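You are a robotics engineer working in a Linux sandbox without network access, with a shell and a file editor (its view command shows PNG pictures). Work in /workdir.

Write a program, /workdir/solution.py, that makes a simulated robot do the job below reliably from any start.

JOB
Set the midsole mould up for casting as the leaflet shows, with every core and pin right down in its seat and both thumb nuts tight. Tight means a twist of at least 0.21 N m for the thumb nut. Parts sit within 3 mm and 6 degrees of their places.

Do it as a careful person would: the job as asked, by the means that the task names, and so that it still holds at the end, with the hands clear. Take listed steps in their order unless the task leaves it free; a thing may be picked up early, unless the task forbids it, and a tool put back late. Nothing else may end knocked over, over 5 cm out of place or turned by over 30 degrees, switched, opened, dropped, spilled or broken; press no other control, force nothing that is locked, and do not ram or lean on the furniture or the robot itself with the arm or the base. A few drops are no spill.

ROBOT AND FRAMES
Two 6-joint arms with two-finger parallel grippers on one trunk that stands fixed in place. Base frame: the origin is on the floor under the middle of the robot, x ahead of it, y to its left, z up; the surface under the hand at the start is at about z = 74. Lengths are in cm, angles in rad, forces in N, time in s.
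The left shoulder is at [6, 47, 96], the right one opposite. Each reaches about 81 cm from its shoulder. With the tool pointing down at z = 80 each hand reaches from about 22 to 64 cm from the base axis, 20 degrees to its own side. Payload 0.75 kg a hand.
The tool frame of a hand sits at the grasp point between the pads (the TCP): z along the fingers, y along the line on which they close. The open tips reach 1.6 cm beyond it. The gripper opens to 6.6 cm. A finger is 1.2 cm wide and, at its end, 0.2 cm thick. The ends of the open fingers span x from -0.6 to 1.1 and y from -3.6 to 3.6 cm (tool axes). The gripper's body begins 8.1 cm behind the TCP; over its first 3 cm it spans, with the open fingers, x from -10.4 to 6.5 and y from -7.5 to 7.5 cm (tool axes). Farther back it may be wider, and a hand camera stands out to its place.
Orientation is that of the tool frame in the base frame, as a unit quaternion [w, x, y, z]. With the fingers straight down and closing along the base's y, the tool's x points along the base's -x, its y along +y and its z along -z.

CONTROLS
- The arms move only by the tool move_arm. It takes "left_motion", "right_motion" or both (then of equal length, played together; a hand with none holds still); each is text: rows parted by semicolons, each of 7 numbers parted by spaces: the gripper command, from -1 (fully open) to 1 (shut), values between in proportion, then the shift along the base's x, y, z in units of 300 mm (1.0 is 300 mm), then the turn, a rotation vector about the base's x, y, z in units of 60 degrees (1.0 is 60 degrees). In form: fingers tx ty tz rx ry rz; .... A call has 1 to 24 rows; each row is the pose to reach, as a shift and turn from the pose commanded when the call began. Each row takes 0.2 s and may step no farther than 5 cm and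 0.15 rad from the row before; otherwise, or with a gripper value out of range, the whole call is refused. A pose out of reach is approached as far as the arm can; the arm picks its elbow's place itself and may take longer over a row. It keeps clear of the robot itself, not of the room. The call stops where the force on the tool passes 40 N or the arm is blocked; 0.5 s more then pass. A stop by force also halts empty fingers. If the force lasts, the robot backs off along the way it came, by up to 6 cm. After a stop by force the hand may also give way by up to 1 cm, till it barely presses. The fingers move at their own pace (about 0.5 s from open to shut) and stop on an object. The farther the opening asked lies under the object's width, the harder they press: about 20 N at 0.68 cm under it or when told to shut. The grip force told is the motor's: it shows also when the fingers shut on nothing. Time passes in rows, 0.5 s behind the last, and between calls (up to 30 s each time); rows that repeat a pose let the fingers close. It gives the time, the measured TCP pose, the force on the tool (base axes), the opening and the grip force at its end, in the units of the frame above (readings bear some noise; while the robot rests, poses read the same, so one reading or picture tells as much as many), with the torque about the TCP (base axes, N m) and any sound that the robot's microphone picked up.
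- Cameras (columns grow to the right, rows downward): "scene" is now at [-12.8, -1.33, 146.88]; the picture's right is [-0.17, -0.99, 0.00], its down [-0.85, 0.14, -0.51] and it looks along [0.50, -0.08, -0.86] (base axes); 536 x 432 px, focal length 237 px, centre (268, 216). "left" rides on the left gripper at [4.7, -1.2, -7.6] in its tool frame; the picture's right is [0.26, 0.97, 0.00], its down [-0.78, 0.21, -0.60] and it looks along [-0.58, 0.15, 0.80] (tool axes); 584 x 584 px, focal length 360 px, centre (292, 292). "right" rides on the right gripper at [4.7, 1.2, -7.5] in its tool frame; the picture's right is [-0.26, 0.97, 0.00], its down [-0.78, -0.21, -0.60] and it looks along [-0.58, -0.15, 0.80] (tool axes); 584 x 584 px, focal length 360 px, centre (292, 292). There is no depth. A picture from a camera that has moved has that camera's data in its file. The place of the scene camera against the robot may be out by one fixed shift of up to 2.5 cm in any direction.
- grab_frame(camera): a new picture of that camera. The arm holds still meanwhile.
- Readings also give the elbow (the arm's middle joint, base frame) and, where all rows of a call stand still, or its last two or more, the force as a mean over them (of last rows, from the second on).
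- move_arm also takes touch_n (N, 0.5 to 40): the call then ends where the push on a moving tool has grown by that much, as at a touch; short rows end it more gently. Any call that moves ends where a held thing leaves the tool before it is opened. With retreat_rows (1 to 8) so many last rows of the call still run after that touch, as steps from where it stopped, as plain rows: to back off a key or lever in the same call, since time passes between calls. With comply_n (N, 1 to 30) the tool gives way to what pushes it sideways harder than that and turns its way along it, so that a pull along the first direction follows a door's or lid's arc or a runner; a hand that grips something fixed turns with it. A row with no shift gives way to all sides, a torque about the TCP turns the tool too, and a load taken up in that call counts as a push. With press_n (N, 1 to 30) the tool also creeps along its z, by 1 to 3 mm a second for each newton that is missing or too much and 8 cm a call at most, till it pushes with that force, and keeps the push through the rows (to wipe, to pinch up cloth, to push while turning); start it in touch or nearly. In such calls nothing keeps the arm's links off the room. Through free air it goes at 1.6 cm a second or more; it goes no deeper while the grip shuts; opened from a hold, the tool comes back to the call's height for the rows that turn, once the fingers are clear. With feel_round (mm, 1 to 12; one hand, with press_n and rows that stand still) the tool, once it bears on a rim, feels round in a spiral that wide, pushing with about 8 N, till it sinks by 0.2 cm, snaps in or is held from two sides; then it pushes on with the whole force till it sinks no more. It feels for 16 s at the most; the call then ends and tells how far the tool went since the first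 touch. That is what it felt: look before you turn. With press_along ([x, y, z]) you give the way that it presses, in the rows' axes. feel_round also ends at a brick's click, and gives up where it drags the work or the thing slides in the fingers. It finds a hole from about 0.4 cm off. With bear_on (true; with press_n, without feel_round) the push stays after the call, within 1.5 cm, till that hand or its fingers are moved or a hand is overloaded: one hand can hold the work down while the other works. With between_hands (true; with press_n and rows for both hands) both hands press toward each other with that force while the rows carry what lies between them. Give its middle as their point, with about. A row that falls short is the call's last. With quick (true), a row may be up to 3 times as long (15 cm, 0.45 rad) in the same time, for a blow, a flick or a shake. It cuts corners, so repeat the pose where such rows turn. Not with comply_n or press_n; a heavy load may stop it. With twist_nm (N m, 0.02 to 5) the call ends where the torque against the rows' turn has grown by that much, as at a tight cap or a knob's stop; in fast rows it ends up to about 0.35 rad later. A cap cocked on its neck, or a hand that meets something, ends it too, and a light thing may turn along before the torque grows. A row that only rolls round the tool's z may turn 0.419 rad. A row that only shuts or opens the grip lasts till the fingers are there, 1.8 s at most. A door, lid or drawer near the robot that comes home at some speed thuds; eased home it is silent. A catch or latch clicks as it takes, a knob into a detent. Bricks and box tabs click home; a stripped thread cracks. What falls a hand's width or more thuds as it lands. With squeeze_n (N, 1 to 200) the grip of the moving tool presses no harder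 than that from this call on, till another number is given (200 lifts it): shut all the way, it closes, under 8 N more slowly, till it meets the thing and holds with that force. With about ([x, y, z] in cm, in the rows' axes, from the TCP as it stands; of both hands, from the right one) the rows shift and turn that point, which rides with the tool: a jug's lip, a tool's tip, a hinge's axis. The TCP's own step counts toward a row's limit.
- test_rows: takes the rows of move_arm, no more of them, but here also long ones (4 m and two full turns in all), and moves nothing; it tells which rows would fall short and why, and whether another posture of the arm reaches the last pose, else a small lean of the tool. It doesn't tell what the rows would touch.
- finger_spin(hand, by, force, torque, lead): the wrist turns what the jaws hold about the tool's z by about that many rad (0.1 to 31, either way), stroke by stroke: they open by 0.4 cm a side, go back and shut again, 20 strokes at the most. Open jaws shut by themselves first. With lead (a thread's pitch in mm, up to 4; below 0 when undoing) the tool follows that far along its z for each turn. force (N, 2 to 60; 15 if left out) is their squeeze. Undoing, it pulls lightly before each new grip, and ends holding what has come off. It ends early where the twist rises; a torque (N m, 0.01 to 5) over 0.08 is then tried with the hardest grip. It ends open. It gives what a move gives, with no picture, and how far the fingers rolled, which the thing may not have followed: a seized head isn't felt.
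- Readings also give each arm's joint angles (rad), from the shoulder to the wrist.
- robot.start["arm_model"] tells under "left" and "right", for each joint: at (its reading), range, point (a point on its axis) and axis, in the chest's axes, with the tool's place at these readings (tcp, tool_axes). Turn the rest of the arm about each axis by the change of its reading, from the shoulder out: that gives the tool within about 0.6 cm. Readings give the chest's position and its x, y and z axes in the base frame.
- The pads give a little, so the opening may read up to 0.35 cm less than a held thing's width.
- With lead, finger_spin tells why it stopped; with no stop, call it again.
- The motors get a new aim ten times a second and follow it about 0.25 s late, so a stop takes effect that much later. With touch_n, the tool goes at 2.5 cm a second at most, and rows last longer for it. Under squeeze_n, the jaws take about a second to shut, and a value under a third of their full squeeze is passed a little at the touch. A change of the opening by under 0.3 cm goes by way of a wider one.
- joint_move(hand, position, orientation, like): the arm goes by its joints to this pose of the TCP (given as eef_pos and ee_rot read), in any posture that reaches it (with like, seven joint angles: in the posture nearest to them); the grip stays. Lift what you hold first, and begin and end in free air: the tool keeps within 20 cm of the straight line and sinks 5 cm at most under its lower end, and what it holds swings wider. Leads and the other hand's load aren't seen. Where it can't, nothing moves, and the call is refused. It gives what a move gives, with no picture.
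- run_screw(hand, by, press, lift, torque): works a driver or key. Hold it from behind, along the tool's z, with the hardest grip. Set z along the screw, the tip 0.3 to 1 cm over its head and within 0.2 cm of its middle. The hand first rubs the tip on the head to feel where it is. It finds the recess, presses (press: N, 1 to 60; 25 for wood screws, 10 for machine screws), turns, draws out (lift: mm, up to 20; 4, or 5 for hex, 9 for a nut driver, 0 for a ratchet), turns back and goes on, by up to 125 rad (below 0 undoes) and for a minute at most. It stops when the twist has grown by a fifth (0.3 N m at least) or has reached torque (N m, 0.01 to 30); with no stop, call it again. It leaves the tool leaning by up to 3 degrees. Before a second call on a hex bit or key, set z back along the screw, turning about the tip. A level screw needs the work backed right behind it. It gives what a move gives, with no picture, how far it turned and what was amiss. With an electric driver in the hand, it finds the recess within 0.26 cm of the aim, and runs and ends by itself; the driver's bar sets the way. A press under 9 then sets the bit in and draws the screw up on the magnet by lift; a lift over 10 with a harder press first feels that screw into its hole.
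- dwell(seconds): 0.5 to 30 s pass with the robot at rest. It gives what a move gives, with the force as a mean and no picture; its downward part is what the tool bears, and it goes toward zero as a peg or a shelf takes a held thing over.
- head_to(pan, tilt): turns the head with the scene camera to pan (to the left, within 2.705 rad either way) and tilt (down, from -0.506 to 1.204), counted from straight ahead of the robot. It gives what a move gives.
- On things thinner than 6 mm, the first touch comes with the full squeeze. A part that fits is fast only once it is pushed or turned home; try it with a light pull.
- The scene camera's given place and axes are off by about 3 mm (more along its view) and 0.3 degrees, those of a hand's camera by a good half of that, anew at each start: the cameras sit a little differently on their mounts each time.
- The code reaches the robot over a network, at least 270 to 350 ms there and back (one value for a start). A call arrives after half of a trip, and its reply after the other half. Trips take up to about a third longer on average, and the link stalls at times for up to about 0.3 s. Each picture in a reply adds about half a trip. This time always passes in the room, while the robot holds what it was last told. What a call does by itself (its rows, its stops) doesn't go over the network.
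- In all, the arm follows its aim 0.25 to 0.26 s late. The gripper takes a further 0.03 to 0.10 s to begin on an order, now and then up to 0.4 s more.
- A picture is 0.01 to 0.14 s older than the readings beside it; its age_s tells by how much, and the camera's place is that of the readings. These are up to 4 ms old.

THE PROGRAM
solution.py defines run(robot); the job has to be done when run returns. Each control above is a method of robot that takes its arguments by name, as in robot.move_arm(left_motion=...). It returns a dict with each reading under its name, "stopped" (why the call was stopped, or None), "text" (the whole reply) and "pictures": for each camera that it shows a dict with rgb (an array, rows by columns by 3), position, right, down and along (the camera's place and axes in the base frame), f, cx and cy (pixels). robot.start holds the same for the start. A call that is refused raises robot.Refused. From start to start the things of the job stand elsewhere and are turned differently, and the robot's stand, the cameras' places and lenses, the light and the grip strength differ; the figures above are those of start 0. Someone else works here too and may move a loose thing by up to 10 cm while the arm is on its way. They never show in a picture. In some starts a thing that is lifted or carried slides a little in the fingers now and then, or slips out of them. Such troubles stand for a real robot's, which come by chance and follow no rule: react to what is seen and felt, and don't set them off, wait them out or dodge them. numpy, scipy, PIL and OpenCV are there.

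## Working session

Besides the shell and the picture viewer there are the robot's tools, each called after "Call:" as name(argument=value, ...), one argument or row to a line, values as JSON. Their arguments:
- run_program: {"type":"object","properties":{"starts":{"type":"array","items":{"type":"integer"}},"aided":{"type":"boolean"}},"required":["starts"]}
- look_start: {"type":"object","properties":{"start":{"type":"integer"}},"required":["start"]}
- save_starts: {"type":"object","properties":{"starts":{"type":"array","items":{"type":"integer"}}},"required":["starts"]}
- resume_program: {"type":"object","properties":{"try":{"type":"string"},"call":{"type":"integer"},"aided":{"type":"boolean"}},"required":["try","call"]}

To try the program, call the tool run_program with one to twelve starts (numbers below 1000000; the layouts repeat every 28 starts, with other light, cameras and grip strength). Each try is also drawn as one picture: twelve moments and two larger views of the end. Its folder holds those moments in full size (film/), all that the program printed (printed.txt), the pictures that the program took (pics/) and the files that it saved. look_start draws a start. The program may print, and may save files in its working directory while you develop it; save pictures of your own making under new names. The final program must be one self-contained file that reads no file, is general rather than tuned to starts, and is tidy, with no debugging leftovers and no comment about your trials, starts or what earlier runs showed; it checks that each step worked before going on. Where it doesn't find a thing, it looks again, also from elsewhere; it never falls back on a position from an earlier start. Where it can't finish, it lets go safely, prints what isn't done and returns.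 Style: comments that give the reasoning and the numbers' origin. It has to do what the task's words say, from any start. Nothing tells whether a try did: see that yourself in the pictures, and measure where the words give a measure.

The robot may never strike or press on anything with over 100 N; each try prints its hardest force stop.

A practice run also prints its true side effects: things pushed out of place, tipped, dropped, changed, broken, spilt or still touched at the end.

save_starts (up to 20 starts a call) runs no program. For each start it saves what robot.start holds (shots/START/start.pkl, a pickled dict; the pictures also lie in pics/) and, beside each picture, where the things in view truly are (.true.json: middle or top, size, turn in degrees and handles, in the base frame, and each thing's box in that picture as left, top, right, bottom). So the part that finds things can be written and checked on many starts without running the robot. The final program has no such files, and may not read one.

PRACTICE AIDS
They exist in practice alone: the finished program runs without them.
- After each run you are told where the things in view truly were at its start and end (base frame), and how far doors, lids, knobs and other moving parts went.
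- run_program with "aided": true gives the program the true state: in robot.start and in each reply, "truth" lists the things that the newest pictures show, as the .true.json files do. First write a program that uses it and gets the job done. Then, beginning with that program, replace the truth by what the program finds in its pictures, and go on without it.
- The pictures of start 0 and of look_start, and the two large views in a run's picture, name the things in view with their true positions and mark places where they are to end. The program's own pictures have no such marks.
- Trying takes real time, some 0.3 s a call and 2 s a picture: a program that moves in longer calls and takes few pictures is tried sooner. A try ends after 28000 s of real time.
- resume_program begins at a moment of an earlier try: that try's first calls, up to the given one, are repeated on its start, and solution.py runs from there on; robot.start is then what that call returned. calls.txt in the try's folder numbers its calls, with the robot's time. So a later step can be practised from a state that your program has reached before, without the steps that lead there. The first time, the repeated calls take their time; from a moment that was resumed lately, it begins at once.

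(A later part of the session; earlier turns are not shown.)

```bash
cd /workdir; ls; wc -l src/* dev/*; cat /tmp/rec.txt | tail -5; cat src/80_job.py
```

```text
dev
old
pics
runs
shots
solution.py
src
start0
view
   111 src/00_head.py
   137 src/10_solids.py
   109 src/20_shapes.py
   112 src/25_parts.py
   312 src/30_vision.py
   337 src/40_arm.py
   319 src/50_bench.py
   307 src/60_plan.py
   295 src/70_hands.py
   338 src/80_job.py
    10 dev/a3.py
    39 dev/ba.py
    11 dev/ba1.py
    17 dev/ba2.py
    43 dev/ba3.py
    25 dev/base0.py
     9 dev/build.py
    19 dev/c1.py
    18 dev/c2.py
    19 dev/col.py
    71 dev/dbg.py
    19 dev/e1.py
    18 dev/e2.py
    15 dev/e3.py
    39 dev/e4.py
    14 dev/e5.py
    11 dev/ed.py
    19 dev/er1.py
    19 dev/er2.py
    12 dev/er3.py
   354 dev/err.pkl
    16 dev/g1.py
    21 dev/g2.py
     9 dev/g3.py
    21 dev/g4.py
     9 dev/g5.py
    21 dev/g6.py
    11 dev/g7.py
    13 dev/h1.py
    23 dev/j1.py
    13 dev/j2.py
    10 dev/j3.py
    11 dev/j4.py
    21 dev/j5.py
     6 dev/k1.py
    55 dev/kin.py
    51 dev/lib.py
    20 dev/m1.py
    20 dev/m2.py
    14 dev/m3.py
    47 dev/models.py
    16 dev/mont.py
     0 dev/mould.json
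    14 dev/mv.py
    11 dev/o1.py
    15 dev/o2.py
    16 dev/o3.py
    39 dev/o4.py
    17 dev/o5.py
    10 dev/o6.py
    37 dev/p1.py
     7 dev/p2.py
    16 dev/p3.py
     8 dev/p4.py
     0 dev/plate.json
    18 dev/r1.py
    23 dev/r2.py
    36 dev/rec.py
     6 dev/rp.py
    14 dev/s1.py
    17 dev/s2.py
    50 dev/spy.py
    27 dev/st.py
    26 dev/t1.py
    15 dev/t2.py
     6 dev/t3.py
    40 dev/t4.py
    40 dev/t4b.py
    28 dev/t5.py
    38 dev/t6.py
    12 dev/t7.py
   101 dev/trk.py
    13 dev/v1.py
    11 dev/v2.py
    64 dev/x0.py
    15 dev/x1.py
    20 dev/x2.py
    13 dev/x3.py
    15 dev/x4.py
    17 dev/x5.py
    31 dev/x6.py
    44 dev/x7.py
    51 dev/x8.py
    21 dev/y1.py
    28 dev/y2.py
    22 dev/y3.py
    41 dev/z1.py
  4699 total
the core pin isn't where it was
Gave up: the core pin can't be gripped where it lies
Not done: core pin, core pin, sprue bush
calls 1011 cpu 120 setbacks 3
done


# ---------------------------------------------------------------- the job

class Seat:
    """A place in the mould: the height of the part's foot there, and how far it has to go in."""

    def __init__(self, kind, place, height, depth):
        self.kind, self.offset, self.depth = kind, pose((*place, height)), depth
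        self.part, self.done, self.tries = None, False, 0
        self.thread = THREAD        # how far a nut has yet to go down


def leaflet_steps():
    top = PLATE_THICKNESS
    return [[Seat(ARCH, ARCH_SEAT, -1.4, 0.6)],
            [Seat(BALL, BALL_SEAT, -1.4, 0.6)],
            [Seat(HEEL, HEEL_SEAT, -1.4, 0.6)],
            [Seat(GUIDE, place, -1.8, 1.8) for place in GUIDE_HOLES],
            [Seat(PLATE, (0, 0), 0.0, 2.6)],
            [Seat(NUT, place, top, 1.2) for place in STUDS],
            [Seat(PIN, place, top - PIN.neck, PIN.neck) for place in PIN_HOLES],
            [Seat(BUSH, SPRUE_HOLE, top - 0.7, 0.7)]]


class Job(Hands):
    def __init__(self, robot):
        super().__init__(robot)
        self.steps = leaflet_steps()
        self.last_seen = None

    # ---- finding

    def survey(self):
        bench, wrong = self.bench, []
        for pan, tilt in ((-0.15, 0.8), (0.15, 0.7), (-0.45, 0.9), (0.5, 0.8), (0.0, 0.95)):
            view = self.overview(pan, tilt)
            if bench.lay_out(view, wrong):
                bench.find_plate(view)
                bench.notice(view)
                try:
                    self.use(min(self.arms, key=lambda arm: apart(bench.rack, pose(arm.chain.shoulder))))
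                    return self.see_rack()
                except Setback as setback:
                    print(setback)
                    wrong = [] if self.arm.calibrated or wrong else [bench.mould]
                    for arm in self.arms:
                        self.park(arm)
                        arm.forget()
        raise Missing("the mould and the rack can't be made out")

    def at_hand(self, kind):
        return [part for part in self.bench.parts if part.kind is kind and part.loose and not part.vague]

    def see_plate(self, part):
        """At first the plate is taken to lie level, though either way round."""
        slant, side, height, lean = ((0.8, 0.0, 0.04, 0.003), (0.4, 0.5, 1.0, 0.1), (0.7, -0.7, 1.0, 0.1))[part.looks - 1]
        view = self.view_of(part.middle, 22, slant, side)
        if view is not None:
            view.blocked_by(self.bench.screens(part))
            fit = max((view.find(PLATE.edges, T, self.arm.doubt(view, T) + resting(T, T[:3, 3], 1.5, height, lean, 0.1), 0.12)
                       for T in (part.T, part.T @ upright((0, 0, 0), np.pi))), key=lambda fit: fit.count)
            if fit.share > 0.6:
                part.T, part.vague = fit.T, False

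    def inspect(self, kind, count=1):
        """Has a close look at what might be such a part, until so many are at hand. Tells whether they are."""
        bench = self.bench
        for _ in range(16):
            vague = [part for part in bench.parts if part.vague and part.kind.hue == kind.hue and part.looks < 3 and
                     (part.kind is PLATE) == (kind is PLATE)]
            if len(self.at_hand(kind)) >= count or not vague:
                break
            part = min(vague, key=lambda part: np.linalg.norm(part.middle - self.arm.chain.shoulder) +
                       10 * part.looks + 100 * part.doubtful)
            part.looks += 1
            if kind is PLATE:
                self.see_plate(part)
            elif part.looks == 1 and kind is not GUIDE:
                for view in self.views_of(part.middle, 17, [(0.8, 0.0)]):
                    bench.notice(view)
            elif views := list(self.views_of(part.middle, 14, [(0.7, -0.9), (0.3, 0.0), (0.7, 0.9)])):
                bench.make_out(views, part)
        return len(self.at_hand(kind)) >= count

    def sweep(self, kind, points, near, count=1):
        """Looks at these points with the hands' cameras, the nearest first, until so many such parts are at hand."""
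        while not self.inspect(kind, count):
            if not len(points):
                return False
            point = points[np.linalg.norm(points - near, axis=1).argmin()]
            done = np.linalg.norm(points - point, axis=1) < 2
            for view in self.views_of(point, 21, [(0.4, 0.0)]):
                self.bench.notice(view)
                done |= self.bench.shows(view, points) & (np.linalg.norm(points - view.camera[:3, 3], axis=1) < 30)
                if kind is GUIDE:
                    self.bench.notice_guide(view, points[done])
            points = points[~done]
        return True

    def find(self, kind):
        """Sees to it that a part of this kind is at hand. One that has gone astray is looked for at once, where it
        was last seen. Then it looks from the head, then where the head can't see, and then everywhere in reach."""
        bench = self.bench
        if self.last_seen is None and self.inspect(kind):
            return
        near = bench.mould[:3, 3] if self.last_seen is None else self.last_seen
        points = np.array([(x, y, bench.level_under(np.array([x, y, 0.0])) + 1.0)
                           for x, y in View.GRID[::8, ::8][bench.top[::8, ::8]]
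                           if min(np.linalg.norm(arm.chain.shoulder[:2] - (x, y)) for arm in self.arms) < 72])
        points = points[LEAFLET_WEDGE.at(bench.leaflet).gap(points) > 0]
        if self.last_seen is not None and kind is not PLATE:
            count = sum(seat.kind is kind and seat.part is None for seats in self.steps for seat in seats)
            self.sweep(kind, points[np.linalg.norm((points - near)[:, :2], axis=1) < 11], near, count)
        self.last_seen = None
        if self.inspect(kind):
            return
        view = self.overview()
        bench.notice(view)
        if kind is PLATE:
            bench.find_plate(view)
        elif not self.sweep(kind, points[~bench.shows(view, points)], near):
            # It may have been taken for another part of its colour.
            for part in bench.parts:
                if part.loose and part.kind.hue == kind.hue and part.kind is not PLATE:
                    part.doubt()
            self.sweep(kind, points, near)
        if not self.inspect(kind):
            raise Missing(f"no {kind.name} is to be found")

    def study(self, part):
        """Looks from several sides at an oval core, whose turn one picture tells only to about 2 degrees."""
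        bench, kind = self.bench, part.kind
        if kind in (BALL, HEEL) and part.yaw_doubt > 0.005 and lean_of(part.T) < 0.1:
            yaw, turns = yaw_of(part.T), []
            for view in self.views_of(apply(part.T, UP * kind.height), 10.5, [(0.8, side) for side in (-1.2, -0.4, 0.4, 1.2)]):
                if bench.shows_part(view, part):
                    fitted = bench.measure(view, part, self.arm.doubt(view, part.T))
                    seen = view.oval_yaw(kind, part.T) if fitted else None
                    if seen is not None:
                        turns.append(wrap(seen - yaw, np.pi))
                    if part.loose:
                        self.make_sure(view, part, fitted)
            if turns:
                part.T, part.yaw_doubt = upright(part.T[:3, 3], yaw + np.median(turns)), 0.002

    # ---- one seat

    def height_in(self, view, seat, least_share=0.5):
        """How high a picture shows a seat's part to stand over its place; None if it doesn't show it there."""
        part, T = seat.part, self.seen @ self.bench.mould @ seat.offset
        T = T @ upright((0, 0, 0), yaw_of(inv(T) @ part.T))
        view.blocked_by(self.bench.screens(part))
        starts = [raised(T, height) for height in np.arange(0, seat.depth + 0.1, 0.3)]
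        cov = resting(T, T[:3, 3], 0.05, 0.5, 0.01, part.yaw_doubt)
        fit = view.best_fit(part.kind.edges, T, cov, starts)
        if fit.share < least_share:
            return None
        part.T = inv(self.seen) @ fit.T
        return fit.T[2, 3] - T[2, 3]

    def bring(self, seat):
        """Takes a part to its seat, or one stage on the way there."""
        bench, kind = self.bench, seat.kind
        self.find(kind)
        parts = self.at_hand(kind)
        for part in parts:
            self.study(part)
        move = plan_move(bench, self.arms, parts, bench.mould @ seat.offset, seat.depth + 1.4)
        if move is None:
            parts[0].doubt()
            raise Setback(f"the {kind.name} can't be gripped where it lies")
        arm, part, goal = move.arm, move.part, move.goal
        self.take(move)
        if not move.final:
            return self.lay(goal, move.leave_opening)
        if kind is PLATE:
            # The plate will hide the mould, so the hand takes its bearings short of it.
            T = raised(goal, 6.5) @ inv(arm.held)
            self.go(pose(10 * unit(T[:3, 0] * (1, 1, 0))) @ T)
            self.sight()
        if kind is NUT:
            self.start_thread(goal, seat.depth)
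        else:
            self.insert(goal, seat.depth)
        self.let_go(part, move.leave_opening)
        part.loose, seat.part, seat.thread = False, part, THREAD
        if kind is PLATE:
            self.landmark = PLATE.edges

    def fill(self, seat):
        if seat.part is None:
            self.bring(seat)
        if seat.part is not None:
            if seat.kind is NUT:
                self.tighten(seat)
            self.confirm(seat)
            seat.done = True

    def confirm(self, seat):
        """A picture tells a part's height to about 1.5 mm; a turn of 6 degrees is allowed."""
        part, kind = seat.part, seat.kind
        limit = 0.3 if kind is NUT else 0.18
        # A core that sits cocked on its pocket's edge still matches half of the edges of a level one.
        height = self.height_in(self.sight(), seat, 0.72)
        if height is None or height > limit:
            for view in self.views_of(part.middle, 13, [(0.9, 0.5), (0.9, -0.5), (0.6, 0.0)]):
                height = self.height_in(view, seat, 0.6)
                if height is not None and height <= limit:
                    break
            else:
                if kind is not NUT:
                    part.doubt()
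                    seat.part = None
                raise Lost(part.middle, f"the {kind.name} isn't down in its seat")
        self.study(part)
        if kind in (BALL, HEEL) and abs(wrap(yaw_of(inv(self.bench.mould) @ part.T), np.pi)) > 0.06:
            part.loose, seat.part = True, None
            raise Setback(f"the {kind.name} is turned in its seat")

    # ---- the thumb nuts

    def start_thread(self, goal, depth):
        """Sets the nut on its stud and gives it a first turn, bearing down so that the thread takes."""
        arm, centre = self.arm, goal[:3, 3]
        goals = swung(raised(goal, THREAD), centre, np.arange(0, 0.9, 0.1))
        strains = arm.strain(arm.joints_for(goals @ inv(arm.held)))
        self.insert(goals[np.cumprod(strains <= strains[0] + 0.7).sum() - 1], depth - THREAD)
        path = arm.joints_for(swung(raised(arm.tool, -0.4), apply(arm.tool, arm.held[:3, 3]), -np.arange(0, 1.7, 0.1)))
        count = max(1, np.cumprod(arm.strain(path) < 3).sum())
        arm.follow(path[:count], bear=True)

    def tighten(self, seat):
        """Runs the nut down stroke by stroke, and then turns it on until it withstands the grip."""
        nut, centre = seat.part, apply(self.bench.mould, seat.offset[:3, 3])
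        # The hand strays by up to 0.6 on its way back round the nut.
        opening = NUT.width + 1.7
        _, first, span, arm = min(((*plan_stroke(self.bench, arm, nut, centre, opening), arm) for arm in self.arms),
                                  key=lambda choice: choice[0])
        if first is None:
            raise Missing("there is no room to turn the thumb nut")
        self.use(arm)
        arm.opening, pad = opening, TIP - 0.35 * UP
        self.go(raised(first, THREAD + 2.0))
        # Seven steps make an eighth of a turn; two more are kept in reserve.
        step, last = np.pi / 28, round(span * 28 / np.pi)
        turned, look_at, begin = 0.0, 0.0, 0
        while turned < 3 * 2 * np.pi * THREAD / PITCH:
            if turned >= look_at:
                seen = self.height_in(self.sight(), seat)
                if seen is None:
                    nut.doubt()
                    seat.part = None
                    raise Lost(nut.middle, "the thumb nut has come off its stud")
                # Once the thread has taken, counting the turns tells the height better than a picture does.
                seat.thread = np.clip(np.clip(seat.thread, seen - 0.2, seen + 0.2), 0, THREAD)
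                poses, look_at = self.seen @ swung(first, centre, -step * np.arange(last + 3)), turned + 2 * np.pi
            arm.settle(pad, apply(raised(poses[begin], seat.thread), pad), 0.12, 3, 0.2)
            arm.grip(0)
            if not -0.45 < arm.width - NUT.width < 0.2:
                raise Setback("the fingers didn't close on the thumb nut")
            stroke = raised(poses, seat.thread - 0.25 * (seat.thread > THREAD - 0.2))
            if seat.thread > 0.15:
                arm.follow(arm.joints_for(stroke[begin:last + 1]), bear=True, twist_nm=0.25)
                look_at = 0.0 if arm.reading["stopped"] else look_at
            elif self.wrench(stroke[begin + 1:], pad):
                return self.let_go(nut)
            end = np.argmin([np.linalg.norm(rotv(T[:3, :3].T @ arm.tool[:3, :3])) for T in stroke])
            turned += max(step * (end - begin), 0.5)
            seat.thread = max(0, seat.thread - step * (end - begin) * PITCH / (2 * np.pi))
            # A stroke that broke off near the end probably began on the corners, so the next begins elsewhere.
            begin = (begin + 2) % 6 if seat.thread < 0.15 and end < last - 1 else 0
            arm.grip(opening)
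            arm.follow(arm.joints_for(raised(poses[max(end, begin)::-1][:max(end - begin, 0) + 1], seat.thread + 0.1)))
        raise Missing("the thumb nut doesn't come tight")

    def wrench(self, stroke, pad):
        """Turns by a few degrees at a time, and tells whether the nut has prised the fingers open. Its flats rise
        by 1.1 cm a rad, so the least grip of 20 N takes 0.22 N m for that, and about 0.1 N m more for friction.
        Turning on from there would only work the fingers off the nut."""
        arm, path = self.arm, self.arm.joints_for(stroke)
        least, done, middle = arm.width, 0, apply(stroke[0], pad)
        while done < len(path) and arm.width > NUT.width - 0.37:
            resisted = arm.width > least + 0.03
            steps = path[done:done + 1] if resisted else path[:-2][done:done + 3]
            if not len(steps) or np.linalg.norm((apply(arm.tool, pad) - middle)[:2]) > 0.55:
                break
            arm.follow(steps, 2, bear=True)
            if arm.width > least + 0.125:
                return True
            least, done = min(least, arm.width), done + len(steps)
        return False

    def recover(self):
        arm, part = self.arm, self.arm.load
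        if part is not None and arm.width < arm.load_width - 0.5:
            # What has slipped out is first looked for straight under the hand.
            T, arm.load = arm.tool @ arm.held, None
            fall = apply(T, part.kind.points)[:, 2].min() - self.bench.level_under(apply(T, part.kind.body.middle), part)
            part.T, part.loose, part.vague, part.looks = raised(T, -max(fall, 0)), True, True, 0
            self.last_seen = part.middle
        with suppress(Setback):
            self.let_go(part) if arm.load is None else self.put_away()

    def work(self):
        self.survey()
        for seats in self.steps:
            # The hand leans over what is nearer to it, so far seats come first. One that gives trouble waits.
            seats.sort(key=lambda seat: -apart(self.bench.mould @ seat.offset, pose(self.arm.chain.shoulder)))
            while empty := [seat for seat in seats if not seat.done]:
                seat = min(empty, key=lambda seat: seat.tries // 4)
                if seat.tries == 12:
                    raise Missing(f"the {seat.kind.name} couldn't be seated")
                seat.tries += 1
                try:
                    self.fill(seat)
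                except Missing:
                    raise
                except (Setback, self.robot.Refused) as setback:
                    print(setback)
                    if isinstance(setback, Lost):
                        self.last_seen = setback.place
                    self.recover()


def run(robot):
    job = Job(robot)
    try:
        job.work()
    except (Setback, robot.Refused) as setback:
        print("Gave up:", setback)
        job.recover()
    left = [seat.kind.name for seats in job.steps for seat in seats if not seat.done]
    if left:
        print("Not done:", ", ".join(left))
    for arm in job.arms:
        with suppress(Setback, robot.Refused):
            job.park(arm)
```

```bash
cd /workdir; cat src/70_hands.py
```

```text
# ---------------------------------------------------------------- handling

class Hands:
    """What the two hands can do at the bench. One works at a time; the other waits by its shoulder."""

    def __init__(self, robot):
        self.robot, self.bench = robot, Bench()
        self.arms = [Arm(robot, "right"), Arm(robot, "left")]
        self.landmark = mould_edges         # the plate's edges take over once it is on
        self.seen = np.eye(4)               # how the mould was off its known pose in the last picture

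    # ---- getting about

    def go(self, T):
        arm, path = self.arm, plan_way(self.bench, self.arm, T)
        arm.parked = False
        arm.follow(path, 2)
        arm.check_load()
        if np.abs(arm.q - path[-1]).max() > 0.15:
            raise Setback(f"the {arm.side} arm didn't get where it was sent")

    def park(self, arm):
        """Beside the bench, the hand hides nothing from the head and is out of the other's way."""
        if not arm.parked:
            shoulder = arm.chain.shoulder
            T = pose(shoulder + (21, -3 * np.sign(shoulder[1]), 3), tool_axes(0))
            arm.follow(arm.arc(arm.tool, T, 3.5) if self.bench.rack is None else plan_way(self.bench, arm, T), 2)
            arm.parked = True

    def use(self, arm):
        for other in self.arms:
            if other is not arm:
                self.park(other)
        self.arm = arm
        if not arm.calibrated:
            self.calibrate()

    def views_of(self, point, distance, ways):
        """Pictures of a point, one for each slant and side that a hand can get to, by the hand that does so best."""
        for slant, side in ways:
            choices = [(*viewpoint(self.bench, arm, point, distance, slant, side), arm) for arm in self.arms]
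            _, T, arm = min(choices, key=lambda choice: choice[0] + 1.5 * (choice[2] is not self.arm))
            if T is not None and not arm.calibrated:
                self.use(arm)
                yield from self.views_of(point, distance, [(slant, side)])
            elif T is not None:
                self.use(arm)
                arm.opening = arm.FULL_WIDTH
                try:
                    self.go(T)
                except Setback:
                    continue
                yield self.sight()

    # ---- seeing

    def overview(self, pan=-0.15, tilt=0.8):
        for arm in self.arms:
            self.park(arm)
        self.robot.head_to(pan=pan, tilt=tilt)
        return View(self.robot.grab_frame(camera="scene")["pictures"]["scene"])

    def calibrate(self):
        """Three pictures of the mould, in unlike postures, tell the joints' errors."""
        arm, bench = self.arm, self.bench
        inward, good = -np.sign(arm.chain.shoulder[1]), 0
        arm.opening = arm.FULL_WIDTH
        for distance, slant, side in ((26, 0.7, 0.0), (18, 0.9, 0.6), (18, 1.1, -0.6), (22, 0.5, -0.3), (22, 1.0, 0.3)):
            T = min((viewpoint(bench, arm, apply(bench.mould, (x, 0, 0)), distance, slant, side * inward) for x in (0, -6, 6)),
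                    key=lambda choice: choice[0] - 3 * (choice is None))[1]
            if T is None:
                continue
            self.go(T)
            view = arm.look()
            if not arm.mounted:
                arm.measure_mount(view)
            view.blocked_by(self.clutter())
            # From the head, the mould's two ends are hard to tell apart.
            unsure = not good and not any(other.calibrated for other in self.arms)
            poses = [bench.mould, bench.mould @ upright((0, 0, 0), np.pi)][:1 + unsure]
            fit, T = max(((view.find(self.landmark, T, arm.doubt(view, T), 0.03 if good else 0.14), T) for T in poses),
                         key=lambda pair: pair[0].count)
            if fit.share > 0.55 and fit.count > 60:
                bench.mould, good = T, good + 1
                arm.learn(view, fit, T)
            if good >= 3 and arm.mounted:
                arm.calibrated = True
                return
        raise Setback(f"the {arm.side} camera can't make out the mould")

    def clutter(self):
        """The parts that may hide the edges of the mould and the rack."""
        covered = self.landmark is not mould_edges
        return [hull for part in self.bench.parts if not (part.kind is PLATE and covered) for hull in part.hulls]

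    def anchor(self, view, shape, T, loose=np.zeros((6, 6))):
        """Finds a thing that is bolted down in a picture, and learns from it where the hand is."""
        cov = self.arm.doubt(view, T) + loose
        fit = view.fit(shape, T, cov)
        if fit.in_sight > 45 and fit.share < 0.7:
            fit = view.find(shape, T, 4 * cov, 0.06)
        if fit.share < 0.55 or fit.count < 25:
            return None
        self.arm.learn(view, fit, T, loose)
        return fit.T

    def sight(self):
        """A picture from the hand, with its pose trued by the mould or the rack, and the part in the fingers found."""
        arm, bench = self.arm, self.bench
        view = arm.look()
        if arm.load is not None:
            arm.load.T = arm.tool @ arm.held
        view.blocked_by(self.clutter())
        T = self.anchor(view, self.landmark, bench.mould)
        self.seen = np.eye(4) if T is None else T @ inv(bench.mould)
        if T is None and apart(view.camera, bench.rack) < 35 and bench.rack_known:
            T = self.anchor(view, rack_edges, bench.rack, spread(0.15, 0.15, 0.03, 0.001, 0.001, 0.003))
            if T is not None:
                bench.move_rack(levelled(T, bench.rack[2, 3]))
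        if arm.load is not None:
            self.see_load(view)
        return view

    def see_rack(self):
        bench = self.bench
        for view in self.views_of(bench.rack[:3, 3], 22, [(0.8, 0.0), (0.6, 0.6), (1.0, -0.6)]):
            view.blocked_by([])
            loose = spread(1, 1, 0.03, 0.001, 0.001, 0.03)
            fit = view.find(rack_edges, bench.rack, self.arm.doubt(view, bench.rack) + loose, 0.1)
            if fit.share > 0.55 and fit.count > 40:
                self.arm.learn(view, fit, bench.rack, loose)
                bench.move_rack(levelled(fit.T, bench.rack[2, 3]))
                bench.rack_known = True
                bench.notice(view)
                return
        raise Setback("the rack can't be made out")

    def see_load(self, view):
        arm, kind = self.arm, self.arm.load.kind
        view.blocked_by([solid for solid in self.bench.solids(arm.load, MOULD_PIECES) if solid.radius > 5])
        tool = view.camera @ inv(arm.mount)
        fit, slid = view.in_fingers(kind, tool, arm.gripped)
        if fit.share < 0.35:
            raise Setback(f"the {kind.name} doesn't show in the fingers")
        arm.held, arm.load.T = inv(tool) @ fit.T, fit.T
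        if slid:
            arm.gripped = arm.held

    # ---- taking and leaving

    def make_sure(self, view, part, fitted):
        """Goes on only if a loose part has been fitted where it was, and its colour shows there too. Bare steel is
        easily overlooked, so such a part is kept in mind for another look."""
        if not fitted and part.kind is GUIDE:
            part.doubt()
        elif not fitted:
            self.bench.parts.remove(part)
        self.bench.notice(view)
        if not fitted or part not in self.bench.parts:
            raise Lost(part.middle, f"the {part.kind.name} isn't where it was")

    def take(self, move):
        self.use(move.arm)
        arm, bench, part, kind = self.arm, self.bench, move.part, move.part.kind
        part.T = part.T @ move.take_turn
        planned = part.T
        rise = apply(part.T, kind.body.points)[:, 2].max() + 1.5 - apply(part.T @ move.grip, TIP)[2]
        arm.opening = move.take_opening
        self.go(raised(part.T @ move.grip, rise))
        for _ in range(3):
            view = self.sight()
            self.make_sure(view, part, bench.measure(view, part, arm.doubt(view, part.T), 0.8 if part.racked else 1.2))
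            aim = part.T @ move.grip
            if apart(part.T, planned) > 1.0 or clearance(aim, hand_dots(arm, arm.opening), bench.solids(part), move.level) < 0:
                part.yaw_doubt = 0.3
                raise Setback(f"the {kind.name} calls for another grip")
            miss = untwist(inv(raised(aim, rise)) @ arm.tool)
            if np.linalg.norm(miss[:3]) < 1.0 and np.linalg.norm(miss[3:]) < 0.04:
                break
            arm.slide(raised(aim, rise))
        tip = apply(aim, TIP)
        arm.shift(TIP, tip + UP * (rise - 0.4), tip)
        arm.settle(TIP, tip, 0.1, 3)
        there = np.linalg.norm(apply(arm.tool, TIP) - tip) < 0.45
        if there:
            arm.grip(0)
        # The pads give by about 0.15; the nut's flats and corners differ by 0.2.
        if not there or not -0.45 < arm.width - move.width < 0.2:
            part.missed.append(aim)
            part.doubt()
            self.let_go(part, move.take_opening)
            raise Setback(f"the fingers didn't close on the {kind.name}")
        held = inv(arm.tool) @ part.T
        held[1, 3] -= (apply(held, kind.body.middle) - apply(inv(move.grip), kind.body.middle))[1]
        arm.load, arm.held, arm.gripped, arm.load_width = part, held, held, arm.width
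        lift = max(2.0, bench.level_under(part.middle, part) + 1.5 - apply(part.T, kind.dots)[:, 2].min())
        part.loose = part.racked = False
        if arm.overloaded:
            way = plan_drag(bench, arm, part, part.T, arm.tool)
            if way is None:
                raise Setback("the cover plate lies too far out to be lifted")
            arm.follow(arm.line(arm.tool, pose(way) @ arm.tool, 0.7), 2)
        # The plate's weight bends the arm down by about 1 cm.
        arm.shift(TIP, apply(arm.tool, TIP) + UP * (lift + (kind is PLATE)))
        arm.check_load()
        self.sight()

    def let_go(self, part=None, opening=None):
        """Opens the fingers and lifts them clear of the part that they were on."""
        arm = self.arm
        if arm.load is not None:
            part, arm.load = arm.load, None
            part.T, part.loose, part.yaw_doubt = arm.tool @ arm.held, True, 0.1
        top = apply(arm.tool, TIP)[2] + 1.0 if part is None else apply(part.T, part.kind.points)[:, 2].max()
        arm.grip(opening or arm.opening or min(arm.width + SPARE, arm.FULL_WIDTH))
        arm.shift(TIP, np.r_[apply(arm.tool, TIP)[:2], max(top + 1.8, apply(arm.tool, TIP)[2])])

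    def hover(self, goal, offset):
        """Turns the part in the hand true, at an offset from its goal. Gives the goal as the last picture shows it."""
        arm = self.arm
        for _ in range(4):
            self.sight()
            target = self.seen @ goal
            turn = rotv(target[:3, :3].T @ arm.load.T[:3, :3])
            if not arm.load.kind.period:
                target = target @ upright((0, 0, 0), turn[2])
                turn[2] = 0
            if np.linalg.norm(turn) < (0.012 if arm.load.kind is PLATE else 0.025):
                break
            arm.slide(pose(offset) @ target @ inv(arm.held))
        return target

    def lay(self, goal, opening=None):
        arm, part = self.arm, self.arm.load
        self.go(raised(goal, 1.8) @ inv(arm.held))
        self.hover(goal, 1.8 * UP)
        arm.shift(arm.held[:3, 3], goal[:3, 3] - 0.35 * UP, step=0.25, bear=True)
        self.let_go(part, opening)
        part.T = pose((*part.T[:2, 3], goal[2, 3]), goal[:3, :3])

    def sink(self, target, depth):
        """Feels the part in the hand down into a seat so deep, and tells whether it got there. The joints push with
        about 1 N for each mm that the command lies too deep, and 8 N upset a part in the fingers, so it goes by
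        short steps. Where it is held up, it circles more and more widely."""
        arm, foot = self.arm, self.arm.held[:3, 3]
        left, stalls = depth, 0
        goals = [target + UP * depth, target + UP * (depth - 0.1) - 0.15 * arm.give(foot)]
        while stalls < 5:
            arm.shift(foot, *goals, step=0.2, bear=True)
            before, left = left, apply(arm.tool, foot)[2] - target[2]
            if left < 0.1 or (left < min(0.3, depth / 2) and stalls):
                return True
            stalls = 0 if left < before - 0.12 else stalls + 1
            left = min(left, before)
            goals = [target + UP * (left - 0.25) - 0.2 * arm.give(foot)]
            if stalls:
                middle = target + UP * left - 0.3 * arm.give(foot)
                goals = [middle + 0.07 * stalls * heading(angle) for angle in 2 * stalls + np.arange(0, 7, 0.6)] + [middle]
        return False

    def insert(self, goal, depth):
        """Lowers the part in the hand into a seat so deep. If it doesn't go in, it is lifted and looked at again."""
        arm, kind = self.arm, self.arm.load.kind
        # An overloaded arm can mend a miss only outward, so the plate comes in a little short.
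        short = 0.5 * (kind is PLATE) * heading(arm.bearing(goal[:3, 3]))
        self.go(pose(UP * (depth + 1.5) - short) @ goal @ inv(arm.held))
        for _ in range(5):
            target = self.hover(goal, UP * (depth + 1.2) - short / 2)[:3, 3]
            foot, above = arm.held[:3, 3], target + UP * (depth + 0.45)
            arm.shift(foot, above)
            arm.settle(foot, above, kind.play / 2, 4, 0.25)
            if self.sink(target, depth):
                return
            arm.shift(foot, target + UP * (depth + 1.0))
            arm.check_load()
        raise Setback(f"the {kind.name} doesn't go in")

    def put_away(self):
        """Gets rid of what is in the hand: on a free spot of the bench, or else on what lies right under it."""
        arm = self.arm
        try:
            if not arm.overloaded:
                arm.shift(TIP, apply(arm.tool, TIP) + 2.5 * UP)
                return self.lay(plan_aside(self.bench, arm))
        except Setback:
            pass
        with suppress(Setback):
            height = np.inf
            while apply(arm.tool, TIP)[2] < height - 0.15:
                height = apply(arm.tool, TIP)[2]
                arm.shift(TIP, apply(arm.tool, TIP) - 0.6 * UP, bear=True)
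        self.let_go()
```

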